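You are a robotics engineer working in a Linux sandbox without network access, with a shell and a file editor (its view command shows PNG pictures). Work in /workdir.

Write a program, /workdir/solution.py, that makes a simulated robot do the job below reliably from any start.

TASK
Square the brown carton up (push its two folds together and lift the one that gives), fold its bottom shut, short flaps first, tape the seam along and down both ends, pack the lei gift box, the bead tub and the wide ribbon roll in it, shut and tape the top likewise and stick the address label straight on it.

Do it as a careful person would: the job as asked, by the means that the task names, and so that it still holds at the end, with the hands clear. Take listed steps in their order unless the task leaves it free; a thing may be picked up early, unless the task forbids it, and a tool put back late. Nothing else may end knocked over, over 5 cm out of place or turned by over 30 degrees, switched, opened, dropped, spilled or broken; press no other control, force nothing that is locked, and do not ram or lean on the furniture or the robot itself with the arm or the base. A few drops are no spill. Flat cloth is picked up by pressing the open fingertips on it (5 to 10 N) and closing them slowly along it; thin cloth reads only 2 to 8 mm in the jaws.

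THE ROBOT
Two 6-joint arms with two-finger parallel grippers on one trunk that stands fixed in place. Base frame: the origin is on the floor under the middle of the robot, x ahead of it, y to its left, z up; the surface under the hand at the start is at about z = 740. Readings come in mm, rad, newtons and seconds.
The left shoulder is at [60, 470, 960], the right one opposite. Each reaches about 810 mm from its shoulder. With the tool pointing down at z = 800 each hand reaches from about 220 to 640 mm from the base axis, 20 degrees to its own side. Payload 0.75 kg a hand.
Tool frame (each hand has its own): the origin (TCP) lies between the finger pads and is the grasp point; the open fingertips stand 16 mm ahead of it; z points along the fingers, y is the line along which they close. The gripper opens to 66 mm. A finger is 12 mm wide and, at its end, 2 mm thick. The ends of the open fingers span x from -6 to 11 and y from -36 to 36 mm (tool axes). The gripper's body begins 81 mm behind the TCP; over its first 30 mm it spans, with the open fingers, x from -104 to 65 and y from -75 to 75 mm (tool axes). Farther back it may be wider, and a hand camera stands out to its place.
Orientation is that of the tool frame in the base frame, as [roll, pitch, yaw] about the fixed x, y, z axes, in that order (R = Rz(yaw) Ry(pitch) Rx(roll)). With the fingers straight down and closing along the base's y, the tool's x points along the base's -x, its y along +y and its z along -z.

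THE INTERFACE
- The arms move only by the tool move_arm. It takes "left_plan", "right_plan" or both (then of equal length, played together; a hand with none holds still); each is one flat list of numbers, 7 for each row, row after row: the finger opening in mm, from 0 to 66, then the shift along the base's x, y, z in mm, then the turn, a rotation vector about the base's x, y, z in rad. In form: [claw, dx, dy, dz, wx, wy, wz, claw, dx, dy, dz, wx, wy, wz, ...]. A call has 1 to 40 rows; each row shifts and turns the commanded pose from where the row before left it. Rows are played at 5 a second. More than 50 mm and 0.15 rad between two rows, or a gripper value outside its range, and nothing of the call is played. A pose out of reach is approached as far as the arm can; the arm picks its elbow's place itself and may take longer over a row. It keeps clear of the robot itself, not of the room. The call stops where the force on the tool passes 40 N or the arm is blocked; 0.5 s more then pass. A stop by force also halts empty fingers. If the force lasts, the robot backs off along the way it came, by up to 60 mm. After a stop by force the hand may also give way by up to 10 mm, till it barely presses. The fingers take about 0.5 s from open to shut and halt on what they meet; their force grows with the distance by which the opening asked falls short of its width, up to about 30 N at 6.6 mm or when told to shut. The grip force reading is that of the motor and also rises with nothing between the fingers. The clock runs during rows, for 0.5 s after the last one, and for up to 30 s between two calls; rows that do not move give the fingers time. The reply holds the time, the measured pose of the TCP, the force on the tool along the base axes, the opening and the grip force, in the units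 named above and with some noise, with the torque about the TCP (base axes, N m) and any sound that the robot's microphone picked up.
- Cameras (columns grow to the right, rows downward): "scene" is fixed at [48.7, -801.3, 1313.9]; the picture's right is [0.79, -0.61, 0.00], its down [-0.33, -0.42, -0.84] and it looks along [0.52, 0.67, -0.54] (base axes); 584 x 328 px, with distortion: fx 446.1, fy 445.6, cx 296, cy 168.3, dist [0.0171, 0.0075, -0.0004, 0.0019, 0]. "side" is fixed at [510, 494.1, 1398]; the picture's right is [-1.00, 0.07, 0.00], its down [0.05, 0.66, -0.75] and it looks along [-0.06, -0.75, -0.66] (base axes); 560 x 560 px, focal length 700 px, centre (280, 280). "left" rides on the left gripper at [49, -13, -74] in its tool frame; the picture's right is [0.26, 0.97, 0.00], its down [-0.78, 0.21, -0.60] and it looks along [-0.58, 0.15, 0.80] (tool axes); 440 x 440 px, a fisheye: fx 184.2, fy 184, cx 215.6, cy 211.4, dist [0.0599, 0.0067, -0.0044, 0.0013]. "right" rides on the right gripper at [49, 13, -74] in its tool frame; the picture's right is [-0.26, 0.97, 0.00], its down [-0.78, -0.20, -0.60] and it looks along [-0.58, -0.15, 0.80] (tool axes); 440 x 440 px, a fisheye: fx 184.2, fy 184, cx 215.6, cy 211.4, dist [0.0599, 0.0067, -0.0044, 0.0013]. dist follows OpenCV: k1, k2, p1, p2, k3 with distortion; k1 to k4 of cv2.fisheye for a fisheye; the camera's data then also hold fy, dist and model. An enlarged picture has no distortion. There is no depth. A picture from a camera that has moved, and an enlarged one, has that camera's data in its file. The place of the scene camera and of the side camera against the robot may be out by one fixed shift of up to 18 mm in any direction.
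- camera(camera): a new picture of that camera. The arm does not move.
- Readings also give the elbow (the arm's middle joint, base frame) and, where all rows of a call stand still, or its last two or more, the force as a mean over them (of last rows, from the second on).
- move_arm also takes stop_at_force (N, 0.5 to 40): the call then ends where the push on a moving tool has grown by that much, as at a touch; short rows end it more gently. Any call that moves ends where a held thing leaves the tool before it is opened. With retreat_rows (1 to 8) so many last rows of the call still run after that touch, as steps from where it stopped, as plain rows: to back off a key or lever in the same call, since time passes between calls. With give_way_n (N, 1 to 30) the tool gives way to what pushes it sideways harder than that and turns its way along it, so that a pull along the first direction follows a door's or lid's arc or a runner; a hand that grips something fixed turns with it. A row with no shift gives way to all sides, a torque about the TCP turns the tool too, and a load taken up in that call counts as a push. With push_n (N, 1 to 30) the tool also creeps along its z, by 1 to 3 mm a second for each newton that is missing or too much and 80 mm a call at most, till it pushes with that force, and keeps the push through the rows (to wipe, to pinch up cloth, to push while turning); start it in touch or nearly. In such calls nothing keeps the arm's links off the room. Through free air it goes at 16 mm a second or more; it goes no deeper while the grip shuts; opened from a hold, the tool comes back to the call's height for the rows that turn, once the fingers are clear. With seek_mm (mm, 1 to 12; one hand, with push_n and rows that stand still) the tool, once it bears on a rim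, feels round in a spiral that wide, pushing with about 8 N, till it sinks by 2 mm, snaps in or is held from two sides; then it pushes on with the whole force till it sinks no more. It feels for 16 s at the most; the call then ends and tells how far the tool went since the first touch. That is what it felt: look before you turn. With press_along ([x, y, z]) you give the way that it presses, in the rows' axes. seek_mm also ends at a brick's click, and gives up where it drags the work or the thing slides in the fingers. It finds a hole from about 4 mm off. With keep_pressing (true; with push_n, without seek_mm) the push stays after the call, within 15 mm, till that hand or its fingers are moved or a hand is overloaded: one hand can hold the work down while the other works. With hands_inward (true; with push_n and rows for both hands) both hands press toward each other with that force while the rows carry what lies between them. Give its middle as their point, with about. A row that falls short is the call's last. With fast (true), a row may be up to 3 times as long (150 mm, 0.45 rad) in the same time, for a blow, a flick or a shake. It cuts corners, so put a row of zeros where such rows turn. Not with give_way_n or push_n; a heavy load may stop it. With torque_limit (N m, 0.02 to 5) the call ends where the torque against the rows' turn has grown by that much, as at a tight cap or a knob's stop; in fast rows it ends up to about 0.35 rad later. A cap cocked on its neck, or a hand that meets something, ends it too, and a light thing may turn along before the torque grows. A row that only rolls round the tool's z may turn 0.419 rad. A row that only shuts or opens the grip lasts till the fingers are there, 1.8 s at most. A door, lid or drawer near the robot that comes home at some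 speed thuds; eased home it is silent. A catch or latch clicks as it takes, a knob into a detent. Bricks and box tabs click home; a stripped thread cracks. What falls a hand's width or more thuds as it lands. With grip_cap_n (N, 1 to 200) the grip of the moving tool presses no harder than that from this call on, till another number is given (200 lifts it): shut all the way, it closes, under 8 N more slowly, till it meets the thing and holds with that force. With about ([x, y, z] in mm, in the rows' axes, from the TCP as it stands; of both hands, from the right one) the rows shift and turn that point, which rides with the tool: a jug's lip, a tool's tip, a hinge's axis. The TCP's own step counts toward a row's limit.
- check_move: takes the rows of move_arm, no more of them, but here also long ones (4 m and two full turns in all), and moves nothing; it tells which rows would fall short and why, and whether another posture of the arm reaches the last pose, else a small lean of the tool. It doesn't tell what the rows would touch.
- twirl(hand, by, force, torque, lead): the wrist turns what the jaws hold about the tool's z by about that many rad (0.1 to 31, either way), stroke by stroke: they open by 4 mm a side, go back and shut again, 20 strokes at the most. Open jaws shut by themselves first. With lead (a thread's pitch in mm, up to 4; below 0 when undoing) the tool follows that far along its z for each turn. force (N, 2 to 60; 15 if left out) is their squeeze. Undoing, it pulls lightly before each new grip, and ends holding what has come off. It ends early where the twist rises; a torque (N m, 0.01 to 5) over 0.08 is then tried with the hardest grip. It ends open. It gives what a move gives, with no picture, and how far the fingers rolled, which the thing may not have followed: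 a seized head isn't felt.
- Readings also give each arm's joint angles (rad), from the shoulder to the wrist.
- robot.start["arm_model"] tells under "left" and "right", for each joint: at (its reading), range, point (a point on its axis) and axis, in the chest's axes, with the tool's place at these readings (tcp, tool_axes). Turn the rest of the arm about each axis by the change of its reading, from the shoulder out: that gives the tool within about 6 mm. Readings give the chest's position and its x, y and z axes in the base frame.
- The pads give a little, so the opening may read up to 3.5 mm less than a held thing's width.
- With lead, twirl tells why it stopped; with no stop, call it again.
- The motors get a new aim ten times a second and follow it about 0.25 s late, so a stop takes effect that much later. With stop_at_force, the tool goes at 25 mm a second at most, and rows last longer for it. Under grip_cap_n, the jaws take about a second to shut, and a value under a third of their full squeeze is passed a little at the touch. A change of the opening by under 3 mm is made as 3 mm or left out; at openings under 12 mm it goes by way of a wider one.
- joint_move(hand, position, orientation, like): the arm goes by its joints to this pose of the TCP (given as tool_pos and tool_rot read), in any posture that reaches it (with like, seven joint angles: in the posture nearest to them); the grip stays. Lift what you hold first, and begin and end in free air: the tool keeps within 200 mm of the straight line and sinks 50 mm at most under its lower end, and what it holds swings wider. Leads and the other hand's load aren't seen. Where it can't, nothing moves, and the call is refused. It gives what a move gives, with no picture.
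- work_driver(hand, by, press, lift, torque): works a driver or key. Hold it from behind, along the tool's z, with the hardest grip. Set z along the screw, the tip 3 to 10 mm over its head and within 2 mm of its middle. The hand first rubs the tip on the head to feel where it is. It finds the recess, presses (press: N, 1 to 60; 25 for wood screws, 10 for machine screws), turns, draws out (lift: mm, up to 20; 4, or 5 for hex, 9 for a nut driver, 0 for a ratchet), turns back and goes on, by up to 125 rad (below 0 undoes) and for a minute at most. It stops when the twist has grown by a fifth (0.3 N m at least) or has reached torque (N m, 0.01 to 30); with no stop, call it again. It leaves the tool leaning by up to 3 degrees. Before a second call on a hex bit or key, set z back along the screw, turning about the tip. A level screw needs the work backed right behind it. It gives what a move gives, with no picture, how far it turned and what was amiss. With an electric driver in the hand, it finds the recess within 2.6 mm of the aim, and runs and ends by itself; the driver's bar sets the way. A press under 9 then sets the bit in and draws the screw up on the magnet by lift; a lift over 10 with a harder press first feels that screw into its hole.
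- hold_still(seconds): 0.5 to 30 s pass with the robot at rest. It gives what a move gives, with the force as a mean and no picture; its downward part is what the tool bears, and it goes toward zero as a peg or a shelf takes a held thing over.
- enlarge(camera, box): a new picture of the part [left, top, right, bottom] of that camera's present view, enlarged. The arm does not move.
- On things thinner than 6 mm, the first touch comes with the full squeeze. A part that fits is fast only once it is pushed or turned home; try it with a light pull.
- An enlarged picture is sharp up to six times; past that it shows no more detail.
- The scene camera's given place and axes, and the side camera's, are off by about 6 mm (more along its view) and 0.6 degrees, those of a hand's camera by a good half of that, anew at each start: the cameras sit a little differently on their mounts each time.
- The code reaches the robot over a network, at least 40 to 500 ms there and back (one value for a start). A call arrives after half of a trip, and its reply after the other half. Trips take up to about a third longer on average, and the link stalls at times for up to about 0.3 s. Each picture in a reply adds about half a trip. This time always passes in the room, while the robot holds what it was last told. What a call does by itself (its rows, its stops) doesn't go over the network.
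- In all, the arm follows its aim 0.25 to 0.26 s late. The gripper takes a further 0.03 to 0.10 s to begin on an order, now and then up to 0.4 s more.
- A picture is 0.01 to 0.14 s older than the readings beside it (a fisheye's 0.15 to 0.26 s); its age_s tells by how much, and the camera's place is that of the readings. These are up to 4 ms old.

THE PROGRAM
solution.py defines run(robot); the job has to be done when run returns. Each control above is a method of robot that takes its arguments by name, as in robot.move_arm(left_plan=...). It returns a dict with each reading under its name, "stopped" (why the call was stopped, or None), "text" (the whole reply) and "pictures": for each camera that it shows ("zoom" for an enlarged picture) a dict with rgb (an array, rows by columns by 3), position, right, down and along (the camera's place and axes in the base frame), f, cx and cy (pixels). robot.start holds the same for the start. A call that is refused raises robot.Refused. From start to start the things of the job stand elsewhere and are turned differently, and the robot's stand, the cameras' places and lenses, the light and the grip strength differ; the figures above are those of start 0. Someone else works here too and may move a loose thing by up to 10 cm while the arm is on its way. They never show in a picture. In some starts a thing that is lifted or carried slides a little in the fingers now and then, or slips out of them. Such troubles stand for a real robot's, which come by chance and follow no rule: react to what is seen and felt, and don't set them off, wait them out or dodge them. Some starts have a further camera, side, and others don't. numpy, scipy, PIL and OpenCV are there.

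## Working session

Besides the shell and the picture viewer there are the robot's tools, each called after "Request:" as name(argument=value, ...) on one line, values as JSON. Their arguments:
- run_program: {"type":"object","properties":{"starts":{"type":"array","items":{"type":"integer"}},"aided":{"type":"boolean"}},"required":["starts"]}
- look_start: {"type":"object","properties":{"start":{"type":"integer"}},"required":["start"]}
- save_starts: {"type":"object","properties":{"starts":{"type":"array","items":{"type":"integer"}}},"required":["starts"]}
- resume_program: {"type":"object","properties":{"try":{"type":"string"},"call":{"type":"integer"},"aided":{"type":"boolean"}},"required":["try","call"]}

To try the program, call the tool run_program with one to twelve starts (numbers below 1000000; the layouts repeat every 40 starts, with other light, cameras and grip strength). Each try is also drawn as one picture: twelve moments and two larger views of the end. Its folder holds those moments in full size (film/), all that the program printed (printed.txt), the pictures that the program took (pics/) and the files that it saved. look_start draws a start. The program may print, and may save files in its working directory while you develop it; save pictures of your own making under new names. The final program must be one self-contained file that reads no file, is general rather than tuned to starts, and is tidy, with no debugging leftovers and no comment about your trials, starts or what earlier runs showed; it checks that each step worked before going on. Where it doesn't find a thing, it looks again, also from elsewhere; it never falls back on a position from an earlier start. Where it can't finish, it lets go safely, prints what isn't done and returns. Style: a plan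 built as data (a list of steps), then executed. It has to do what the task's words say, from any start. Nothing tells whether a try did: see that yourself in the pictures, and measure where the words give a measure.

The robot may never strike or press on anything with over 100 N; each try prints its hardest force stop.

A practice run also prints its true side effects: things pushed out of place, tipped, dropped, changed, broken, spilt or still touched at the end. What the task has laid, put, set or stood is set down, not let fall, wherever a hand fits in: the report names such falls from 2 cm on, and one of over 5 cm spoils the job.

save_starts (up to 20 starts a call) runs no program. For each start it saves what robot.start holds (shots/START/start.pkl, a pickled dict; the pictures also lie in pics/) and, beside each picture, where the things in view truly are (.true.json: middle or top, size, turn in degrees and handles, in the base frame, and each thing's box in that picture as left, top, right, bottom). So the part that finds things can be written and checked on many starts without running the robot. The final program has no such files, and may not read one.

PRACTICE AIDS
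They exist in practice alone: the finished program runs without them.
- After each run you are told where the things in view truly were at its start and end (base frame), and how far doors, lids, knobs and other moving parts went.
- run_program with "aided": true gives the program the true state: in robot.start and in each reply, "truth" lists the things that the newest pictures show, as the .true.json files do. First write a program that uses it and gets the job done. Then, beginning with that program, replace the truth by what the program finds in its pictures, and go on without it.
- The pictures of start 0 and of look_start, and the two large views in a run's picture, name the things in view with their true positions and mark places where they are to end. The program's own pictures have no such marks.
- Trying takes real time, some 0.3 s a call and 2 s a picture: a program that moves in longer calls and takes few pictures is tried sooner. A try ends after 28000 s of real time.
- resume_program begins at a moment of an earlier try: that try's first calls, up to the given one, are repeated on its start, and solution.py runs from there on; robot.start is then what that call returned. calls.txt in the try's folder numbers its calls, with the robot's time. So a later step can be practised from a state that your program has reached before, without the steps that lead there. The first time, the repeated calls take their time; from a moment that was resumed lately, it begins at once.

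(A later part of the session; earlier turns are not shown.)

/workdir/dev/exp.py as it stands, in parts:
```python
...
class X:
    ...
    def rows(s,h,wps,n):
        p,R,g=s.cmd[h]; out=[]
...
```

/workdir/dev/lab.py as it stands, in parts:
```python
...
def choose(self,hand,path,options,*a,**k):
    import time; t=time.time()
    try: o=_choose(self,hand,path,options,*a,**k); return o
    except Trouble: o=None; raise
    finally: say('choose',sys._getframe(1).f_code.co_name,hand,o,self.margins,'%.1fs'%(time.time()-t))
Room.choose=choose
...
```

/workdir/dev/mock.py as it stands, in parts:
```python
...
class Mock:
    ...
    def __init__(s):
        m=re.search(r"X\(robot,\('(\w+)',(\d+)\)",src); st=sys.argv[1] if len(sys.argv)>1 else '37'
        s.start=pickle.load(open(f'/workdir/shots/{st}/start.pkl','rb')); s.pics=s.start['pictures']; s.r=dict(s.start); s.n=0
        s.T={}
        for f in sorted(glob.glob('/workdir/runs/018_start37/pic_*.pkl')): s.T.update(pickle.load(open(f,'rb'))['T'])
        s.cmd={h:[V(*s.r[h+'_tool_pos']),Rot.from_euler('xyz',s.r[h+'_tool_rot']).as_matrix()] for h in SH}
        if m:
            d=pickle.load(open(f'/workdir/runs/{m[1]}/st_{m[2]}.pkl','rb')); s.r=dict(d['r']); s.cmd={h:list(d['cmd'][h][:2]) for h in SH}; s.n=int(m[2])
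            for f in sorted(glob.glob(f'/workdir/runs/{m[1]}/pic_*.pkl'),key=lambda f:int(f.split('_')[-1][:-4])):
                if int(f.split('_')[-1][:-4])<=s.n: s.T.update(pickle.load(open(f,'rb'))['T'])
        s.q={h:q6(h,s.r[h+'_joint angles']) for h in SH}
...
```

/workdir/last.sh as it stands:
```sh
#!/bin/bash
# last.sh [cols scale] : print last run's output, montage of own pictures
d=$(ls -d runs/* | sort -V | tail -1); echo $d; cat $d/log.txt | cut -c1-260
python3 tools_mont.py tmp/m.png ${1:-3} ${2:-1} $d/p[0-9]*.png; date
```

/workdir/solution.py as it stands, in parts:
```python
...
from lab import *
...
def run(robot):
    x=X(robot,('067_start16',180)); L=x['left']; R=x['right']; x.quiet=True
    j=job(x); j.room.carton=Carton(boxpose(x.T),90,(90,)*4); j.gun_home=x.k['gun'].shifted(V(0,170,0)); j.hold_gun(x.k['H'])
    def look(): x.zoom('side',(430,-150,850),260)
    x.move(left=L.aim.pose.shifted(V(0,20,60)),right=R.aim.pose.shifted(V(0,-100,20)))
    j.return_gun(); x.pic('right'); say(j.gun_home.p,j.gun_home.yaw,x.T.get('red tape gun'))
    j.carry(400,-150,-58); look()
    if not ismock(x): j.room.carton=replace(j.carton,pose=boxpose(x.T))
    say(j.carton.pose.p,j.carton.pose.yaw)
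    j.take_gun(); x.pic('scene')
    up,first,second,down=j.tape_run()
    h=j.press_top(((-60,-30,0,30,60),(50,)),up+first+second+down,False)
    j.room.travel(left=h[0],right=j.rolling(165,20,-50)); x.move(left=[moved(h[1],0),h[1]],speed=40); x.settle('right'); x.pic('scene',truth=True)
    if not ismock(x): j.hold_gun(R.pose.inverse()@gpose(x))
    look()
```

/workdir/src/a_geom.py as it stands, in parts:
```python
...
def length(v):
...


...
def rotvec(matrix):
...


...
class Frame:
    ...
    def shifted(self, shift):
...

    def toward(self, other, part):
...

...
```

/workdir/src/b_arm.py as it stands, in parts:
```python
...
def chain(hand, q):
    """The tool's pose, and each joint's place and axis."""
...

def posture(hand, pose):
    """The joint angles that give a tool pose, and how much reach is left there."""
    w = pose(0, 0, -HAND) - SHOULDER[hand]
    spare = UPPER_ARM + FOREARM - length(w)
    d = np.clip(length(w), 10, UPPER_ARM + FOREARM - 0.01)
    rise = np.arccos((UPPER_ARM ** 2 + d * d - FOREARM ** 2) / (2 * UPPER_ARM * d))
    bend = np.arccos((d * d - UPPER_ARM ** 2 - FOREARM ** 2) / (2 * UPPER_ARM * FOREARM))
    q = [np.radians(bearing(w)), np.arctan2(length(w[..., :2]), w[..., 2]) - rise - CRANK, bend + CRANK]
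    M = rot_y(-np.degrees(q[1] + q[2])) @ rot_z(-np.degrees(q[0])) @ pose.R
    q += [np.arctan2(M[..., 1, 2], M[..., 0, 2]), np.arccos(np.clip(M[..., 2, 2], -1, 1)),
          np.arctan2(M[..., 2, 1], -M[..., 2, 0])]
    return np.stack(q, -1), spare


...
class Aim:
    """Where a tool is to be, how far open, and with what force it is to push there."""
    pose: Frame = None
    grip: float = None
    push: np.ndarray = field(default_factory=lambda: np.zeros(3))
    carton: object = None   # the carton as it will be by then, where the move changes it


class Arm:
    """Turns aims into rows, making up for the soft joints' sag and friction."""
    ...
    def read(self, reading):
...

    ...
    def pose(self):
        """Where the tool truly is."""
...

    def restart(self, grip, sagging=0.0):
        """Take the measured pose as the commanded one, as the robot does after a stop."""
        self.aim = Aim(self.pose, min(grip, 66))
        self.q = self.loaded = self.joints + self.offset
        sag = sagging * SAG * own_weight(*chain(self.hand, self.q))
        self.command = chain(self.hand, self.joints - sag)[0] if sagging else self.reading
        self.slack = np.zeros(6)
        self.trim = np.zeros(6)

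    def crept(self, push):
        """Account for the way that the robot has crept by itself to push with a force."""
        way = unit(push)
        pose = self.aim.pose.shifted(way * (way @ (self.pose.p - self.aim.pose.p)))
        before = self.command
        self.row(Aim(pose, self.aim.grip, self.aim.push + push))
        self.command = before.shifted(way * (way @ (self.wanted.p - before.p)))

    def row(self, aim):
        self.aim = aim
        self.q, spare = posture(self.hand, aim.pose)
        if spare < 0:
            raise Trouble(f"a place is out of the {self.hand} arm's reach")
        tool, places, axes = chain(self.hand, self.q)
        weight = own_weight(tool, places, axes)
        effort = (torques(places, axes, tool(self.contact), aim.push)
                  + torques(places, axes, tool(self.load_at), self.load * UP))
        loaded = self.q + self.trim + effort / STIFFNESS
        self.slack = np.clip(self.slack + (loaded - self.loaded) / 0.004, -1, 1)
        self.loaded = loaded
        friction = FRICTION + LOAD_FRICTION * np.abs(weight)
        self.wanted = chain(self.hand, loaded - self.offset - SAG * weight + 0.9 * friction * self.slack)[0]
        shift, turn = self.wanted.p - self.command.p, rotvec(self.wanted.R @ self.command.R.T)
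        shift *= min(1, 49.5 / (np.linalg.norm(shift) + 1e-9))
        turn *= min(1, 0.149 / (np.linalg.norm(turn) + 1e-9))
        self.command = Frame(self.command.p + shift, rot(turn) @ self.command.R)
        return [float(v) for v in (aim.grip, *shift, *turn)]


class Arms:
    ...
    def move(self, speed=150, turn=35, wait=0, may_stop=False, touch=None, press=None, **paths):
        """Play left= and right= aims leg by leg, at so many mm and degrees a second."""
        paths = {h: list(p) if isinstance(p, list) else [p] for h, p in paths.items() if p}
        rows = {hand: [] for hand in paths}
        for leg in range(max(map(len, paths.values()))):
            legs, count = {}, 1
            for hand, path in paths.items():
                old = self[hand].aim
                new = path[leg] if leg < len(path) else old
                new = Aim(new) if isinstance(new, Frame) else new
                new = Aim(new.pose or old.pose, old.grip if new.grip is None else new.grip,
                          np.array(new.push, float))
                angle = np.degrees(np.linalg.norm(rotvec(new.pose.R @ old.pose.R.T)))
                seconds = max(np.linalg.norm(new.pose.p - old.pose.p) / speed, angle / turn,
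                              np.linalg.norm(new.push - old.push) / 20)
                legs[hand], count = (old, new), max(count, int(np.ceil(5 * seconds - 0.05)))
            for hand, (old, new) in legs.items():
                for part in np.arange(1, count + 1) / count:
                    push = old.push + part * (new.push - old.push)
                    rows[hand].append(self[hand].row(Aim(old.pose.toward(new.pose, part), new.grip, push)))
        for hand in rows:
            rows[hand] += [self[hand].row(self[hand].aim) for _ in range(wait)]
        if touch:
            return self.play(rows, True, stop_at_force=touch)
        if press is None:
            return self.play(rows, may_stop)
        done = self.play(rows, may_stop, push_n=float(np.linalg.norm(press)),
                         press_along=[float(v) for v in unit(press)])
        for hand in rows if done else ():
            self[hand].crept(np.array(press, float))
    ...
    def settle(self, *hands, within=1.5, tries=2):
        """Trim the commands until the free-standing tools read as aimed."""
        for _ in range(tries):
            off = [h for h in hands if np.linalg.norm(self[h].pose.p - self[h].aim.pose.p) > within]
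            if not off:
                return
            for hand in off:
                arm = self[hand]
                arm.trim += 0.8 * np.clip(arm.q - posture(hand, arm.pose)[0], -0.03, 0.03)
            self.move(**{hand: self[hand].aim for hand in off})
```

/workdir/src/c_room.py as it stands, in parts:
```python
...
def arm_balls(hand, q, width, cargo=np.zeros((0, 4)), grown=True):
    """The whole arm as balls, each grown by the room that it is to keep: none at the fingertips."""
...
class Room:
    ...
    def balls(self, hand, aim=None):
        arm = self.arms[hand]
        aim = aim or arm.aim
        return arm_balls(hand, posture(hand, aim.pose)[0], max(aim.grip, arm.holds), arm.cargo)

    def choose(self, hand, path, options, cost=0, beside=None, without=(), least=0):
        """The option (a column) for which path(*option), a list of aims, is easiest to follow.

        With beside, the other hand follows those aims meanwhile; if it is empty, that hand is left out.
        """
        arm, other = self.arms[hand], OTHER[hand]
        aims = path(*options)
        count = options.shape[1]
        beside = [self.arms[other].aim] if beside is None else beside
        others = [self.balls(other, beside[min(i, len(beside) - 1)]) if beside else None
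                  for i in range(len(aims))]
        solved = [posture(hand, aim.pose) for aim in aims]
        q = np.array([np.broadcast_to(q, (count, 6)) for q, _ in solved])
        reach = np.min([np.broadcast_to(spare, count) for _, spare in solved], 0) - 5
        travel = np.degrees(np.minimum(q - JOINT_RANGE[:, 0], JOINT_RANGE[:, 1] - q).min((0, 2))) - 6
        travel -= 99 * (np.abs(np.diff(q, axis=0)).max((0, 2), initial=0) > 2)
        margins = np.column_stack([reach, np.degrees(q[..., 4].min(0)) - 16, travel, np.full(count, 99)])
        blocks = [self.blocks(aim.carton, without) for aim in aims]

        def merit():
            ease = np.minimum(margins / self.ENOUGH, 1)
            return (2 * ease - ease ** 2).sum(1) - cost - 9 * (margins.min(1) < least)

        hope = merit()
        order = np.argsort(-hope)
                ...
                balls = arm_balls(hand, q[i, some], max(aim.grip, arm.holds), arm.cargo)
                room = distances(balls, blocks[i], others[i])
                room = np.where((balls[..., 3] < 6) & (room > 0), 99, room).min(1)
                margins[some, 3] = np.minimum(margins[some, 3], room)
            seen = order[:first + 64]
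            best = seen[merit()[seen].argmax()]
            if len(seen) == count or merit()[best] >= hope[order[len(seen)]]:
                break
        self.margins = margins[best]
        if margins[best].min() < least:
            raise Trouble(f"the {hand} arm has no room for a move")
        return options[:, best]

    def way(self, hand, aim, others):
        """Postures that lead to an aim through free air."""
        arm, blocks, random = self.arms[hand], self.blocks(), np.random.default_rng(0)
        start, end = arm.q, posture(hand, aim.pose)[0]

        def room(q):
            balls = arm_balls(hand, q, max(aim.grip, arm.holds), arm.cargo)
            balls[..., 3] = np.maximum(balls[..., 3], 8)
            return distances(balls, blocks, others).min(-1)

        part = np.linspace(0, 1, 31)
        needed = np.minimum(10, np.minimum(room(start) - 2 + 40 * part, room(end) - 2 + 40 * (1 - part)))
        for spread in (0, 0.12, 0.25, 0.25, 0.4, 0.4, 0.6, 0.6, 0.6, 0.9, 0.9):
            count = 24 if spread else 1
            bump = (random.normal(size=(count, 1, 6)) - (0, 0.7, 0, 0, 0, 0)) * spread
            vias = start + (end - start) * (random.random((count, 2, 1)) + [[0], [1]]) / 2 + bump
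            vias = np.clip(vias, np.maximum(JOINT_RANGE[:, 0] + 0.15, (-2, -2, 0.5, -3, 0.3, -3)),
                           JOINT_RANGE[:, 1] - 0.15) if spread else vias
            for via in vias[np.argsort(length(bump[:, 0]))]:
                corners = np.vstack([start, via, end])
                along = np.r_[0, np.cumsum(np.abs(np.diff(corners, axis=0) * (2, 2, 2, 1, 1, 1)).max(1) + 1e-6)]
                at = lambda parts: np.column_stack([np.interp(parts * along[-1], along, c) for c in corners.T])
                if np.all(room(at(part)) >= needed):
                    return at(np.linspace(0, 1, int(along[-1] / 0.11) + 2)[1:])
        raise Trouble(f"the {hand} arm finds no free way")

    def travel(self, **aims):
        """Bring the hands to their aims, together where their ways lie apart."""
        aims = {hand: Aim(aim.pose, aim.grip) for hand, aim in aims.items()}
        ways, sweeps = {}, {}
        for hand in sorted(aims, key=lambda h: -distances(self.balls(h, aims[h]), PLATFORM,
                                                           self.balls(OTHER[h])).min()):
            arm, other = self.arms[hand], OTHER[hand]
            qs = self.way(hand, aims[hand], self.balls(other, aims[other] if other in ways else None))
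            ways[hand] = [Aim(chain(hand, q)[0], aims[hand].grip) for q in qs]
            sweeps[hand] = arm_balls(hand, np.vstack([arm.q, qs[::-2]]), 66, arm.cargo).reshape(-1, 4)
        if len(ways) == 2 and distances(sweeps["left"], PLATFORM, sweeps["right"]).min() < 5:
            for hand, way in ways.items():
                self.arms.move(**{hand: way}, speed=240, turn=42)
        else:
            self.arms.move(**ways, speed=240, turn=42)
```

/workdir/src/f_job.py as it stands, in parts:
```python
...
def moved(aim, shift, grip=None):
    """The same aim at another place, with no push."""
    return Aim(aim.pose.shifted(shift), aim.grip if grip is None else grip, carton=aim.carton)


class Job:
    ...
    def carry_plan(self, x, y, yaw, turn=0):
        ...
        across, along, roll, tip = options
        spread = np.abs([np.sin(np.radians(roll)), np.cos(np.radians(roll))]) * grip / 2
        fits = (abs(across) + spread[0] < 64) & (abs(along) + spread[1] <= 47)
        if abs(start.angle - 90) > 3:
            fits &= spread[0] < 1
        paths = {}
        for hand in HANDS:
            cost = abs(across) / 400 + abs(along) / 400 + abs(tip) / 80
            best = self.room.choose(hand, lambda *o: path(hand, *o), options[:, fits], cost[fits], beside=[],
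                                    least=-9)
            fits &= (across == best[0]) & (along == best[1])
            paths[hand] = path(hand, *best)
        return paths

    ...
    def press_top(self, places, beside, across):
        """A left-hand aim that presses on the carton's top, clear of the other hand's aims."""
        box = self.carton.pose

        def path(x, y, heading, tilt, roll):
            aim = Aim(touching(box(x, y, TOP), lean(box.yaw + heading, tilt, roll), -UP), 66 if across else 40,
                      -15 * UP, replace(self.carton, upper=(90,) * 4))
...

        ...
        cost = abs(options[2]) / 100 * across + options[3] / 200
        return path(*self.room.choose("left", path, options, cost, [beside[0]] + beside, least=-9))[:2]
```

View /workdir/tmp/m.png

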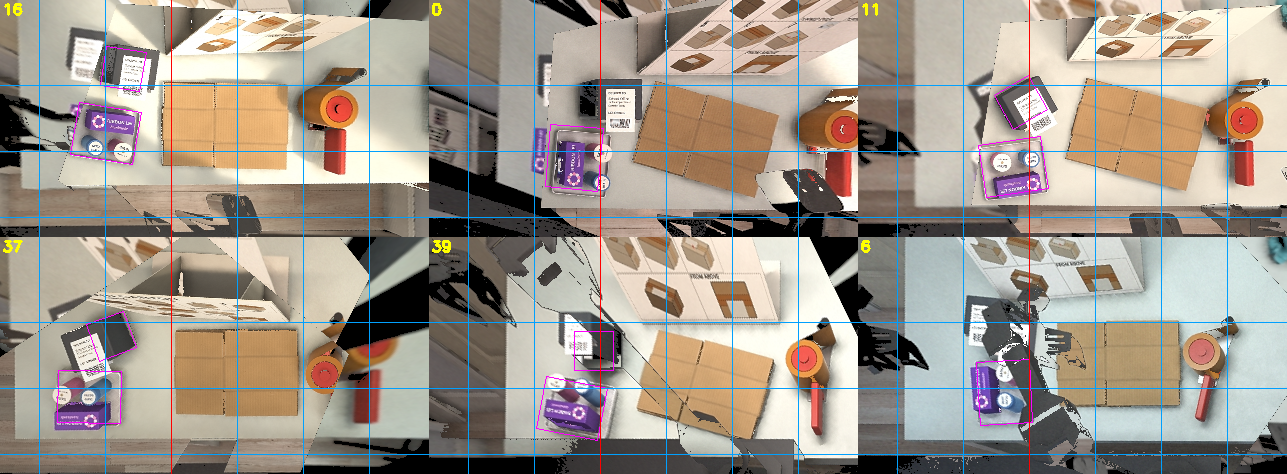

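```bash
cd /workdir && python3 - <<'E'
import re
p='src/b_arm.py'; s=open(p).read()
s=s.replace('''def posture(hand, pose):
    """The joint angles that give a tool pose, and how much reach is left there."""''','''def posture(hand, pose, flip=1):
    """The joint angles that give a tool pose, with the wrist bent one way or the other, and the reach left."""''')
s=s.replace('''    q += [np.arctan2(M[..., 1, 2], M[..., 0, 2]), np.arccos(np.clip(M[..., 2, 2], -1, 1)),
          np.arctan2(M[..., 2, 1], -M[..., 2, 0])]''','''    q += [np.arctan2(flip * M[..., 1, 2], flip * M[..., 0, 2]), flip * np.arccos(np.clip(M[..., 2, 2], -1, 1)),
          np.arctan2(flip * M[..., 2, 1], -flip * M[..., 2, 0])]''')
s=s.replace('''    carton: object = None   # the carton as it will be by then, where the move changes it
''','''    carton: object = None   # the carton as it will be by then, where the move changes it
    flip: int = 1           # the way that the wrist is bent
    q: np.ndarray = None    # the joint angles, where the arm is to go there by its joints
''')
s=s.replace('''        self.aim = Aim(self.pose, min(grip, 66))
        self.q = self.loaded = self.joints + self.offset
''','''        self.q = self.loaded = self.joints + self.offset
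        self.aim = Aim(self.pose, min(grip, 66), flip=np.sign(self.q[4]))
''')
s=s.replace("self.row(Aim(pose, self.aim.grip, self.aim.push + push))","self.row(replace(self.aim, pose=pose, push=self.aim.push + push))")
s=s.replace('''        self.aim = aim
        self.q, spare = posture(self.hand, aim.pose)
''','''        self.q, spare = posture(self.hand, aim.pose, aim.flip) if aim.q is None else (aim.q, 0)
        self.aim = replace(aim, flip=np.sign(self.q[4]), q=None)
''')
old=s[s.index("            legs, count = {}, 1\n"):s.index("        for hand in rows:\n            rows[hand] += [self[hand].row(self[hand].aim)")]
new='''            legs, count = {}, 1
            for hand, path in paths.items():
                old = self[hand].aim
                new = path[leg] if leg < len(path) else old
                new = Aim(new) if isinstance(new, Frame) else new
                new = replace(new, pose=new.pose or old.pose, grip=old.grip if new.grip is None else new.grip)
                angle = np.degrees(length(rotvec(new.pose.R @ old.pose.R.T)))
                seconds = max(length(new.pose.p - old.pose.p) / speed, angle / turn, length(new.push - old.push) / 20)
                legs[hand], count = (old, self[hand].q, new), max(count, int(np.ceil(5 * seconds - 0.05)))
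            for hand, (old, q, new) in legs.items():
                for part in np.arange(1, count + 1) / count:
                    rows[hand].append(self[hand].row(Aim(
                        old.pose.toward(new.pose, part), new.grip, old.push + part * (new.push - old.push),
                        flip=old.flip, q=None if new.q is None else q + part * (new.q - q))))
'''
s=s.replace(old,new)
s=s.replace("arm.q - posture(hand, arm.pose)[0]","arm.q - posture(hand, arm.pose, arm.aim.flip)[0]")
open(p,'w').write(s)

p='src/c_room.py'; s=open(p).read()
s=s.replace("return arm_balls(hand, posture(hand, aim.pose)[0], max","return arm_balls(hand, posture(hand, aim.pose, aim.flip)[0], max")
s=s.replace('''    def choose(self, hand, path, options, cost=0, beside=None, without=(), least=0):
        """The option (a column) for which path(*option), a list of aims, is easiest to follow.
''','''    def choose(self, hand, path, options, cost=0, beside=None, without=(), least=0, flips=(1, -1)):
        """Of the lists of aims path(*option), one for each column of options, the easiest to follow.
''')
s=s.replace('''        aims = path(*options)
        count = options.shape[1]
''','''        flip = np.repeat(flips, options.shape[1])
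        cost = np.tile(np.broadcast_to(cost, options.shape[1]), len(flips)) + 0.03 * (flip != arm.aim.flip)
        options, count = np.tile(options, len(flips)), len(flip)
        aims = path(*options)
''')
s=s.replace('''        solved = [posture(hand, aim.pose) for aim in aims]
        q = np.array([np.broadcast_to(q, (count, 6)) for q, _ in solved])
        reach = np.min([np.broadcast_to(spare, count) for _, spare in solved], 0) - 5
''','''        solved = [posture(hand, aim.pose.shifted(np.zeros((count, 3))), flip) for aim in aims]
        q, reach = np.array([q for q, _ in solved]), np.min([spare for _, spare in solved], 0) - 5
''')
s=s.replace("np.degrees(q[..., 4].min(0)) - 16","np.degrees(abs(q[..., 4]).min(0)) - 16")
s=s.replace('''        self.margins = margins[best]
''','''        self.margins, self.chosen = margins[best], options[:, best]
''')
s=s.replace("        return options[:, best]\n","        return [replace(aim, flip=flip[best]) for aim in path(*self.chosen)]\n")
s=s.replace("start, end = arm.q, posture(hand, aim.pose)[0]","start, end = arm.q, posture(hand, aim.pose, aim.flip)[0]")
s=s.replace("(-2, -2, 0.5, -3, 0.3, -3)","(-2, -2, 0.5, -3, -3, -3)")
s=s.replace("aims = {hand: Aim(aim.pose, aim.grip) for hand, aim in aims.items()}\n        ways","ways")
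s=s.replace("Aim(chain(hand, q)[0], aims[hand].grip) for q in qs]","Aim(chain(hand, q)[0], aims[hand].grip, q=q) for q in qs]")
open(p,'w').write(s)

p='src/f_job.py'; s=open(p).read()
s=s.replace("aim.grip if grip is None else grip, carton=aim.carton)","aim.grip if grip is None else grip, carton=aim.carton, flip=aim.flip)")
s=s.replace('''            best = self.room.choose(hand, lambda *o: path(hand, *o), options[:, fits], cost[fits], beside=[],
                                    least=-9)
            fits &= (across == best[0]) & (along == best[1])
            paths[hand] = path(hand, *best)
''','''            paths[hand] = self.room.choose(hand, lambda *o: path(hand, *o), options[:, fits], cost[fits], beside=[],
                                           least=-9)
            fits &= (across == self.room.chosen[0]) & (along == self.room.chosen[1])
''')
s=s.replace('''return path(*self.room.choose("left", path, options, cost, [beside[0]] + beside, least=-9))[:2]''','''return self.room.choose("left", path, options, cost, [beside[0]] + beside, least=-9)[:2]''')
open(p,'w').write(s)
p='dev/lab.py'; s=open(p).read()
s=s.replace("hand,o,self.margins,","hand,self.chosen,o and o[0].flip,self.margins,")
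open(p,'w').write(s)
E
python3 dev/mock.py 16
```

```text
[ 496. -447.  769.] -2.0 {'name': 'red tape gun', 'centre': [429.0, -42.0, 1090.0], 'size': [307.0, 125.0, 58.0], 'yaw': 173.0, 'tilt': 87, 'foot_top_z': [935.0, 1245.0], 'handles': [[437.0, -25.0, 1183.0]]}
choose carry_plan left [  0.  24. 300.   0.] -1 [96.1 42.7 10.7 20.6] 0.0s
choose carry_plan right [  0.  24. 270.   8.] 1 [71.  60.9  8.8 28. ] 0.0s
call 187 left {'sing'} [-30.  51.  83.  72. -77. -13.]
[ 400.  -150.   866.5] -57.99999999999999
choose press_top left [-60.  50. -45.  50. 180.] -1 [43.3 41.1 19.6 11.8] 0.1s
mock ok
```

Request:
resume_program(try="067_start16", call=180, aided=true)

```text
start 16: the program ran to its end; ended at 430 s after 3 calls; force stops 1, the hardest at 53 N; side effects: order gun is still touched; picture: runs/069_start16/film.png
truly, at the start (base frame, mm): brown carton middle [479.0, -87.0, 742.0], turned -92.0 degrees; lei gift box middle [495.0, 193.0, 763.0], turned -97.0 degrees; brown carton inside top [434.0, -86.0, 818.0], turned -92.0 degrees; bead tub middle [427.0, 246.0, 767.0], turned -99.0 degrees; wide ribbon roll middle [414.0, 165.0, 764.0], turned -109.0 degrees; address label middle [626.0, 151.0, 815.0], turned -99.0 degrees; order tray middle [455.0, 199.0, 746.0], turned -99.0 degrees; brown carton front bottom flap middle [390.0, -84.0, 742.0], turned to 0.0 degrees (shut 90.0, open 0.0); brown carton back bottom flap middle [386.0, -234.0, 751.0], turned to 0.0 degrees (shut 90.0, open 0.0); brown carton left bottom flap middle [395.0, -49.0, 748.0], turned to 0.0 degrees (shut 90.0, open 0.0); brown carton right bottom flap middle [388.0, -269.0, 744.0], turned to -0.0 degrees (shut 90.0, open 0.0); brown carton back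 wall middle [474.0, -237.0, 751.0], turned to 178.0 degrees (shut 90.0, open 0.0); brown carton left wall middle [480.0, -52.0, 748.0], turned to 2.0 degrees (shut 90.0, open 0.0); brown carton right wall middle [473.0, -272.0, 744.0], turned to 2.0 degrees (shut 90.0, open 0.0); label feeder middle [651.0, 146.0, 777.0], turned -99.0 degrees; brown carton left top flap middle [565.0, -54.0, 748.0], turned to 0.0 degrees (shut 90.0, open 0.0)
truly, at the end (base frame, mm): brown carton middle [336.0, -131.0, 867.0], turned -101.0 degrees; lei gift box middle [495.0, 193.0, 763.0], turned -97.0 degrees; brown carton inside top [411.0, -146.0, 911.0], turned -101.0 degrees; bead tub middle [427.0, 246.0, 767.0], turned -99.0 degrees; wide ribbon roll middle [414.0, 165.0, 764.0], turned -109.0 degrees; address label middle [626.0, 151.0, 815.0], turned -99.0 degrees; brown carton left wall middle [434.0, -37.0, 866.0], turned to 89.5 degrees (shut 90.0, open 0.0); red tape gun middle [439.0, -64.0, 1051.0], turned -123.0 degrees; brown carton left top flap middle [434.0, -37.0, 782.0], turned to -0.0 degrees (shut 90.0, open 0.0); brown carton left bottom flap middle [426.0, -74.0, 913.0], turned to 91.2 degrees (shut 90.0, open 0.0); brown carton front bottom flap middle [374.0, -138.0, 917.0], turned to 90.3 degrees (shut 90.0, open 0.0); brown carton back bottom flap middle [449.0, -155.0, 917.0], turned to 90.4 degrees (shut 90.0, open 0.0); brown carton back wall middle [487.0, -162.0, 867.0], turned to 90.5 degrees (shut 90.0, open 0.0); brown carton front top flap middle [336.0, -131.0, 778.0], turned to -0.3 degrees (shut 90.0, open 0.0); brown carton back top flap middle [486.0, -162.0, 778.0], turned to 1.0 degrees (shut 90.0, open 0.0); order tray middle [455.0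, 199.0, 746.0], turned -99.0 degrees
truly, parts that move: brown carton front bottom flap turns from 90 (shut) to 0 (open) degrees: 0 at the start, 0 to 90.3 on the way, 90.3 at the end; brown carton back bottom flap turns from 90 (shut) to 0 (open) degrees: 0 at the start, 0 to 90.4 on the way, 90.4 at the end; brown carton left bottom flap turns from 90 (shut) to 0 (open) degrees: 0 at the start, 0 to 91.2 on the way, 91.2 at the end; brown carton right bottom flap turns from 90 (shut) to 0 (open) degrees: -0 at the start, -0 to 90.1 on the way, 90 at the end; brown carton back wall turns from 90 (shut) to 0 (open) degrees: 178 at the start, 90.5 to 178 on the way, 90.5 at the end; brown carton left wall turns from 90 (shut) to 0 (open) degrees: 2 at the start, 2 to 89.5 on the way, 89.5 at the end; brown carton right wall turns from 90 (shut) to 0 (open) degrees: 2 at the start, 2 to 2 on the way, 2 at the end; brown carton left top flap turns from 90 (shut) to 0 (open) degrees: 0 at the start, 0 to 0 on the way, -0 at the end
```

```bash
cd /workdir && ./last.sh 3 0.8
```

```text
runs/069_start16
TROUBLE a move ended early: stopped in row 4 (right hand): the force on the tool passed its limit at 53 N (the reading
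182 TRUTH Bb=90.4 Bf=90.3 Bl=91.2 wl=89.5 carton[336, -131, 867] y-101 t90
ENDED a move ended early: stopped in row 4 (right hand): the force on the tool passed its limit at 53 N (t
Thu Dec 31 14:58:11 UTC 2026
```

View /workdir/tmp/m.png

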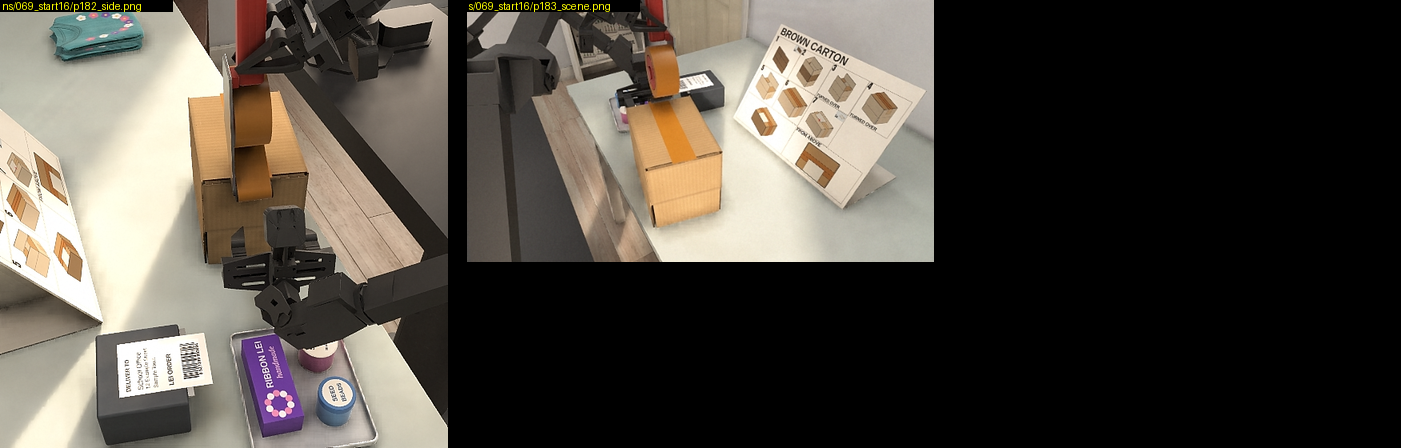

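```bash
cd /workdir && sed -i 's|x.move(left=L.aim.pose.shifted(V(0,20,60)),right=R.aim.pose.shifted(V(0,-100,20)))|x.move(left=L.aim.pose.shifted(V(0,20,60)),right=[R.aim.pose.shifted(V(0,0,60)),R.aim.pose.shifted(V(0,-100,70))])|' solution.py && python3 dev/mock.py 16 | tail -3
```

```text
Traceback (most recent call last):
  File "/workdir/dev/mock.py", line 45, in <module>
    runpy.run_path('/workdir/solution.py')['run'](Mock()); print('mock ok')
    ~~~~~~~~~~~~~~~~~~~~~~~~~~~~~~~~~~~~~~~~~~~~~^^^^^^^^
  File "/workdir/dev/lab.py", line 71, in run
    try: f(robot)
         ~^^^^^^^
  File "/workdir/solution.py", line 8, in run
    x.move(left=L.aim.pose.shifted(V(0,20,60)),right=[R.aim.pose.shifted(V(0,0,60)),R.aim.pose.shifted(V(0,-100,70))])
    ~~~~~~^^^^^^^^^^^^^^^^^^^^^^^^^^^^^^^^^^^^^^^^^^^^^^^^^^^^^^^^^^^^^^^^^^^^^^^^^^^^^^^^^^^^^^^^^^^^^^^^^^^^^^^^^^^^
  File "/workdir/src/b_arm.py", line 168, in move
    rows[hand].append(self[hand].row(Aim(
                      ~~~~~~~~~~~~~~^^^^^
  File "/workdir/src/b_arm.py", line 125, in row
    raise Trouble(f"a place is out of the {self.hand} arm's reach")
b_arm.Trouble: a place is out of the right arm's reach
```

Request:
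resume_program(try="067_start16", call=180, aided=true)

```text
start 16: the program ran to its end; ended at 428 s after 0 calls; force stops 0; side effects: order gun is still touched; picture: runs/070_start16/film.png
truly, at the start (base frame, mm): brown carton middle [479.0, -87.0, 742.0], turned -92.0 degrees; lei gift box middle [495.0, 193.0, 763.0], turned -97.0 degrees; brown carton inside top [434.0, -86.0, 818.0], turned -92.0 degrees; bead tub middle [427.0, 246.0, 767.0], turned -99.0 degrees; wide ribbon roll middle [414.0, 165.0, 764.0], turned -109.0 degrees; address label middle [626.0, 151.0, 815.0], turned -99.0 degrees; order tray middle [455.0, 199.0, 746.0], turned -99.0 degrees; brown carton front bottom flap middle [390.0, -84.0, 742.0], turned to 0.0 degrees (shut 90.0, open 0.0); brown carton back bottom flap middle [386.0, -234.0, 751.0], turned to 0.0 degrees (shut 90.0, open 0.0); brown carton left bottom flap middle [395.0, -49.0, 748.0], turned to 0.0 degrees (shut 90.0, open 0.0); brown carton right bottom flap middle [388.0, -269.0, 744.0], turned to -0.0 degrees (shut 90.0, open 0.0); brown carton back wall middle [474.0, -237.0, 751.0], turned to 178.0 degrees (shut 90.0, open 0.0); brown carton left wall middle [480.0, -52.0, 748.0], turned to 2.0 degrees (shut 90.0, open 0.0); brown carton right wall middle [473.0, -272.0, 744.0], turned to 2.0 degrees (shut 90.0, open 0.0); label feeder middle [651.0, 146.0, 777.0], turned -99.0 degrees; brown carton left top flap middle [565.0, -54.0, 748.0], turned to 0.0 degrees (shut 90.0, open 0.0)
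truly, at the end (base frame, mm): brown carton middle [337.0, -119.0, 866.0], turned -101.0 degrees; lei gift box middle [495.0, 193.0, 763.0], turned -97.0 degrees; brown carton inside top [412.0, -134.0, 911.0], turned -101.0 degrees; bead tub middle [427.0, 246.0, 767.0], turned -99.0 degrees; wide ribbon roll middle [414.0, 165.0, 764.0], turned -109.0 degrees; address label middle [626.0, 151.0, 815.0], turned -99.0 degrees; brown carton left wall middle [434.0, -25.0, 866.0], turned to 89.5 degrees (shut 90.0, open 0.0); brown carton left top flap middle [434.0, -25.0, 782.0], turned to -0.0 degrees (shut 90.0, open 0.0); red tape gun middle [429.0, -42.0, 1090.0], turned 173.0 degrees; brown carton left bottom flap middle [426.0, -63.0, 913.0], turned to 90.0 degrees (shut 90.0, open 0.0); brown carton front top flap middle [337.0, -119.0, 778.0], turned to 1.0 degrees (shut 90.0, open 0.0); brown carton back wall middle [487.0, -150.0, 866.0], turned to 90.5 degrees (shut 90.0, open 0.0); brown carton back top flap middle [487.0, -151.0, 778.0], turned to -0.4 degrees (shut 90.0, open 0.0); brown carton front bottom flap middle [374.0, -127.0, 917.0], turned to 90.3 degrees (shut 90.0, open 0.0); brown carton back bottom flap middle [450.0, -143.0, 917.0], turned to 90.3 degrees (shut 90.0, open 0.0); order tray middle [455.0, 199.0, 746.0], turned -99.0 degrees
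truly, parts that move: brown carton front bottom flap turns from 90 (shut) to 0 (open) degrees: 0 at the start, 0 to 90.3 on the way, 90.3 at the end; brown carton back bottom flap turns from 90 (shut) to 0 (open) degrees: 0 at the start, 0 to 90.3 on the way, 90.3 at the end; brown carton left bottom flap turns from 90 (shut) to 0 (open) degrees: 0 at the start, 0 to 90 on the way, 90 at the end; brown carton right bottom flap turns from 90 (shut) to 0 (open) degrees: -0 at the start, -0 to -0 on the way, -0 at the end; brown carton back wall turns from 90 (shut) to 0 (open) degrees: 178 at the start, 90.5 to 178 on the way, 90.5 at the end; brown carton left wall turns from 90 (shut) to 0 (open) degrees: 2 at the start, 2 to 89.5 on the way, 89.5 at the end; brown carton right wall turns from 90 (shut) to 0 (open) degrees: 2 at the start, 2 to 2 on the way, 2 at the end; brown carton left top flap turns from 90 (shut) to 0 (open) degrees: 0 at the start, 0 to 0 on the way, -0 at the end
```

```bash
cd /workdir && ./last.sh 3 0.8
```

```text
runs/070_start16
ENDED a place is out of the right arm's reach
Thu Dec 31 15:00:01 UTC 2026Traceback (most recent call last):
  File "/workdir/tools_mont.py", line 16, in <module>
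    mont(sys.argv[4:],sys.argv[1],int(sys.argv[2]),float(sys.argv[3]))
    ~~~~^^^^^^^^^^^^^^^^^^^^^^^^^^^^^^^^^^^^^^^^^^^^^^^^^^^^^^^^^^^^^^
  File "/workdir/tools_mont.py", line 4, in mont
    ims=[Image.open(f).convert('RGB') if isinstance(f,str) else Image.fromarray(f) for f in files]
         ~~~~~~~~~~^^^
    fp = builtins.open(filename, "rb")
FileNotFoundError: [Errno 2] No such file or directory: 'runs/070_start16/p[0-9]*.png'
```

View /workdir/tmp/m.png

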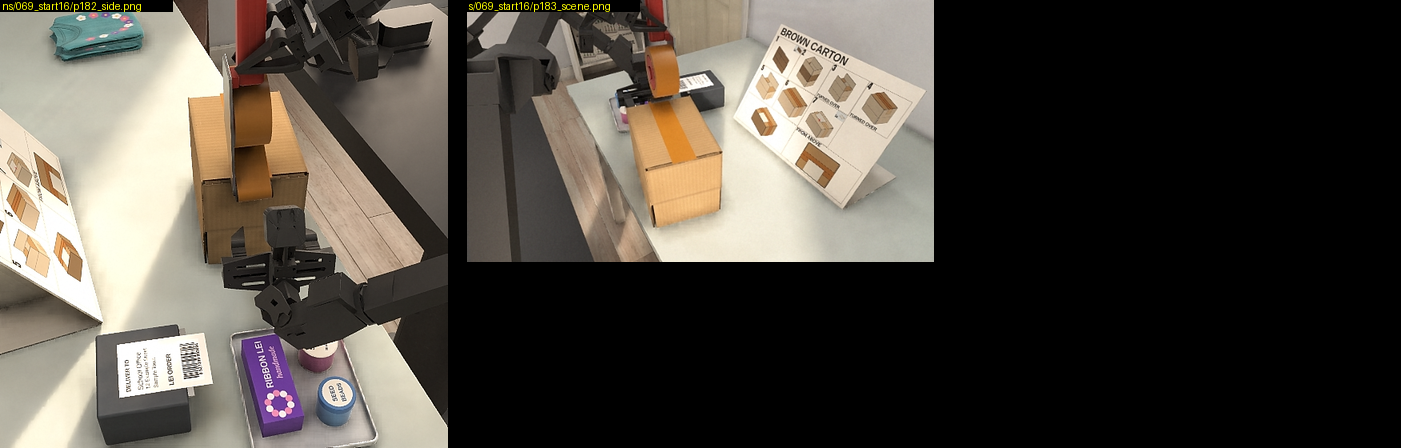

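```bash
cd /workdir && sed -i 's|R.aim.pose.shifted(V(0,0,60)),R.aim.pose.shifted(V(0,-100,70))|R.aim.pose.shifted(V(-5,-20,42)),R.aim.pose.shifted(V(0,-110,75))|' solution.py && python3 dev/mock.py 16 2>&1| tail -3
```

```text
[ 400.  -150.   866.5] -57.99999999999999
choose press_top left [-60.  50. -45.  50. 180.] -1 [43.3 41.1 19.6 11.8] 0.1s
mock ok
```

Request:
resume_program(try="067_start16", call=180, aided=true)

```text
start 16: the program ran to its end; ended at 430 s after 3 calls; force stops 0; side effects: order gun is still touched; picture: runs/071_start16/film.png
truly, at the start (base frame, mm): brown carton middle [479.0, -87.0, 742.0], turned -92.0 degrees; lei gift box middle [495.0, 193.0, 763.0], turned -97.0 degrees; brown carton inside top [434.0, -86.0, 818.0], turned -92.0 degrees; bead tub middle [427.0, 246.0, 767.0], turned -99.0 degrees; wide ribbon roll middle [414.0, 165.0, 764.0], turned -109.0 degrees; address label middle [626.0, 151.0, 815.0], turned -99.0 degrees; order tray middle [455.0, 199.0, 746.0], turned -99.0 degrees; brown carton front bottom flap middle [390.0, -84.0, 742.0], turned to 0.0 degrees (shut 90.0, open 0.0); brown carton back bottom flap middle [386.0, -234.0, 751.0], turned to 0.0 degrees (shut 90.0, open 0.0); brown carton left bottom flap middle [395.0, -49.0, 748.0], turned to 0.0 degrees (shut 90.0, open 0.0); brown carton right bottom flap middle [388.0, -269.0, 744.0], turned to -0.0 degrees (shut 90.0, open 0.0); brown carton back wall middle [474.0, -237.0, 751.0], turned to 178.0 degrees (shut 90.0, open 0.0); brown carton left wall middle [480.0, -52.0, 748.0], turned to 2.0 degrees (shut 90.0, open 0.0); brown carton right wall middle [473.0, -272.0, 744.0], turned to 2.0 degrees (shut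 90.0, open 0.0); label feeder middle [651.0, 146.0, 777.0], turned -99.0 degrees; brown carton left top flap middle [565.0, -54.0, 748.0], turned to 0.0 degrees (shut 90.0, open 0.0)
truly, at the end (base frame, mm): brown carton middle [337.0, -119.0, 866.0], turned -101.0 degrees; lei gift box middle [495.0, 193.0, 763.0], turned -97.0 degrees; brown carton inside top [412.0, -134.0, 911.0], turned -101.0 degrees; bead tub middle [427.0, 246.0, 767.0], turned -99.0 degrees; wide ribbon roll middle [414.0, 165.0, 764.0], turned -109.0 degrees; address label middle [626.0, 151.0, 815.0], turned -99.0 degrees; brown carton left wall middle [434.0, -25.0, 866.0], turned to 89.5 degrees (shut 90.0, open 0.0); red tape gun middle [427.0, -55.0, 1116.0], turned 176.0 degrees; brown carton left bottom flap middle [426.0, -63.0, 913.0], turned to 90.0 degrees (shut 90.0, open 0.0); brown carton left top flap middle [434.0, -25.0, 782.0], turned to -0.0 degrees (shut 90.0, open 0.0); brown carton front bottom flap middle [374.0, -127.0, 917.0], turned to 90.3 degrees (shut 90.0, open 0.0); brown carton back bottom flap middle [450.0, -143.0, 917.0], turned to 90.3 degrees (shut 90.0, open 0.0); brown carton back wall middle [487.0, -150.0, 866.0], turned to 90.5 degrees (shut 90.0, open 0.0); brown carton front top flap middle [337.0, -119.0, 778.0], turned to 1.0 degrees (shut 90.0, open 0.0); brown carton back top flap middle [487.0, -151.0, 778.0], turned to -0.4 degrees (shut 90.0, open 0.0); brown carton right bottom flap middle [397.0, -207.0, 913.0], turned to 90.0 degrees (shut 90.0, open 0.0)
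truly, parts that move: brown carton front bottom flap turns from 90 (shut) to 0 (open) degrees: 0 at the start, 0 to 90.3 on the way, 90.3 at the end; brown carton back bottom flap turns from 90 (shut) to 0 (open) degrees: 0 at the start, 0 to 90.3 on the way, 90.3 at the end; brown carton left bottom flap turns from 90 (shut) to 0 (open) degrees: 0 at the start, 0 to 90 on the way, 90 at the end; brown carton right bottom flap turns from 90 (shut) to 0 (open) degrees: -0 at the start, -0 to 90 on the way, 90 at the end; brown carton back wall turns from 90 (shut) to 0 (open) degrees: 178 at the start, 90.5 to 178 on the way, 90.5 at the end; brown carton left wall turns from 90 (shut) to 0 (open) degrees: 2 at the start, 2 to 89.5 on the way, 89.5 at the end; brown carton right wall turns from 90 (shut) to 0 (open) degrees: 2 at the start, 2 to 2 on the way, 2 at the end; brown carton left top flap turns from 90 (shut) to 0 (open) degrees: 0 at the start, 0 to 0 on the way, -0 at the end
```

```bash
cd /workdir && ./last.sh 4 0.7
```

```text
runs/071_start16
TROUBLE a move ended early: right hand out of reach, approached as far as the arm can: row 3 (row 3: the arm is stretc
182 TRUTH Bb=90.3 Bf=90.3 Bl=90 Br=90 wl=89.5 carton[337, -119, 866] y-101 t90
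ENDED a move ended early: right hand out of reach, approached as far as the arm can: row 3 (row 3: the arm
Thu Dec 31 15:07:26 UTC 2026
```

View /workdir/tmp/m.png

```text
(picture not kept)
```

```bash
cd /workdir && sed -i "s|R.aim.pose.shifted(V(-5,-20,42)),R.aim.pose.shifted(V(0,-110,75))|R.aim.pose.shifted(V(-10,-40,5)),R.aim.pose.shifted(V(0,-110,40))|; s|'067_start16',180|'071_start16',182|" solution.py && python3 dev/mock.py 16 2>&1| tail -3
```

```text
  File "/workdir/src/b_arm.py", line 198, in play
    raise Trouble("a move ended early: " + (reply["stopped"] or short[0]))
b_arm.Trouble: a move ended early: right hand out of reach, approached as far as the arm can: row 3 (row 3: the arm is stretched; short by 9.0 mm and 0.017 rad)
```

```bash
cd /workdir && sed -i "s|s.r=dict(d\['r'\]);|s.r={k:v for k,v in d['r'].items() if 'out of reach' not in k};|" dev/mock.py && python3 dev/mock.py 16 2>&1| tail -3
```

```text
[ 400.  -150.   866.5] -57.99999999999999
choose press_top left [-60.  50. -45.  50. 180.] -1 [43.3 41.1 19.6 11.8] 0.1s
mock ok
```

Request:
resume_program(try="071_start16", call=182, aided=true)

```text
start 16: the program ran to its end; ended at 473 s after 20 calls; force stops 1, the hardest at 50 N; side effects: order gun is still touched; picture: runs/072_start16/film.png
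truly, at the start (base frame, mm): brown carton middle [479.0, -87.0, 742.0], turned -92.0 degrees; lei gift box middle [495.0, 193.0, 763.0], turned -97.0 degrees; brown carton inside top [434.0, -86.0, 818.0], turned -92.0 degrees; bead tub middle [427.0, 246.0, 767.0], turned -99.0 degrees; wide ribbon roll middle [414.0, 165.0, 764.0], turned -109.0 degrees; address label middle [626.0, 151.0, 815.0], turned -99.0 degrees; order tray middle [455.0, 199.0, 746.0], turned -99.0 degrees; brown carton front bottom flap middle [390.0, -84.0, 742.0], turned to 0.0 degrees (shut 90.0, open 0.0); brown carton back bottom flap middle [386.0, -234.0, 751.0], turned to 0.0 degrees (shut 90.0, open 0.0); brown carton left bottom flap middle [395.0, -49.0, 748.0], turned to 0.0 degrees (shut 90.0, open 0.0); brown carton right bottom flap middle [388.0, -269.0, 744.0], turned to -0.0 degrees (shut 90.0, open 0.0); brown carton back wall middle [474.0, -237.0, 751.0], turned to 178.0 degrees (shut 90.0, open 0.0); brown carton left wall middle [480.0, -52.0, 748.0], turned to 2.0 degrees (shut 90.0, open 0.0); brown carton right wall middle [473.0, -272.0, 744.0], turned to 2.0 degrees (shut 90.0, open 0.0); label feeder middle [651.0, 146.0, 777.0], turned -99.0 degrees; brown carton left top flap middle [565.0, -54.0, 748.0], turned to 0.0 degrees (shut 90.0, open 0.0)
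truly, at the end (base frame, mm): brown carton middle [331.0, -192.0, 866.0], turned -58.0 degrees; lei gift box middle [495.0, 193.0, 763.0], turned -97.0 degrees; brown carton inside top [396.0, -151.0, 911.0], turned -58.0 degrees; bead tub middle [427.0, 246.0, 767.0], turned -99.0 degrees; wide ribbon roll middle [414.0, 165.0, 764.0], turned -109.0 degrees; address label middle [626.0, 151.0, 815.0], turned -99.0 degrees; brown carton left wall middle [337.0, -57.0, 866.0], turned to 89.5 degrees (shut 90.0, open 0.0); brown carton left bottom flap middle [357.0, -89.0, 913.0], turned to 90.0 degrees (shut 90.0, open 0.0); red tape gun middle [508.0, -467.0, 769.0], turned 0.0 degrees; brown carton left top flap middle [337.0, -57.0, 782.0], turned to -0.0 degrees (shut 90.0, open 0.0); brown carton back bottom flap middle [430.0, -131.0, 917.0], turned to 90.3 degrees (shut 90.0, open 0.0); brown carton front bottom flap middle [364.0, -172.0, 917.0], turned to 90.3 degrees (shut 90.0, open 0.0); brown carton back wall middle [462.0, -111.0, 866.0], turned to 90.5 degrees (shut 90.0, open 0.0); brown carton back top flap middle [462.0, -111.0, 778.0], turned to 0.3 degrees (shut 90.0, open 0.0); brown carton front top flap middle [332.0, -192.0, 778.0], turned to 0.7 degrees (shut 90.0, open 0.0); brown carton right top flap middle [456.0, -246.0, 782.0], turned to -0.1 degrees (shut 90.0, open 0.0)
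truly, parts that move: brown carton front bottom flap turns from 90 (shut) to 0 (open) degrees: 0 at the start, 0 to 90.3 on the way, 90.3 at the end; brown carton back bottom flap turns from 90 (shut) to 0 (open) degrees: 0 at the start, 0 to 90.3 on the way, 90.3 at the end; brown carton left bottom flap turns from 90 (shut) to 0 (open) degrees: 0 at the start, 0 to 90 on the way, 90 at the end; brown carton right bottom flap turns from 90 (shut) to 0 (open) degrees: -0 at the start, -0 to 90 on the way, 90 at the end; brown carton back wall turns from 90 (shut) to 0 (open) degrees: 178 at the start, 90.5 to 178 on the way, 90.5 at the end; brown carton left wall turns from 90 (shut) to 0 (open) degrees: 2 at the start, 2 to 89.5 on the way, 89.5 at the end; brown carton right wall turns from 90 (shut) to 0 (open) degrees: 2 at the start, 2 to 89.5 on the way, 89.5 at the end; brown carton left top flap turns from 90 (shut) to 0 (open) degrees: 0 at the start, 0 to 0 on the way, -0 at the end
```

```bash
cd /workdir && ./last.sh 4 0.7
```

```text
runs/072_start16
[ 496. -447.  769.] -2.0 {'name': 'red tape gun', 'centre': [494.0, -465.0, 769.0], 'size': [307.0, 125.0, 58.0], 'yaw': 1.0, 'tilt': 0, 'foot_top_z': [740.0, 798.0], 'handles': [[401.0, -483.0, 769.0]]}
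choose carry_plan left [  0.  24. 300.   0.] -1 [96.1 42.7 10.7 20.6] 0.0s
choose carry_plan right [  0.  24. 270.   8.] 1 [71.  60.9  8.8 28. ] 0.0s
195 TRUTH Bb=90.3 Bf=90.3 Bl=90 Br=90 wl=89.5 wr=89.5 carton[331, -192, 866] y-58 t90
[ 396.  -151.4  866. ] -58.00000000000001
TROUBLE a move ended early: stopped in row 5 (right hand): the force on the tool passed its limit at 50 N (the reading
201 TRUTH Bb=90.3 Bf=90.3 Bl=90 wl=89.5 carton[331, -192, 866] y-58 t90
ENDED a move ended early: stopped in row 5 (right hand): the force on the tool passed its limit at 50 N (t
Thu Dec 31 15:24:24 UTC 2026
```

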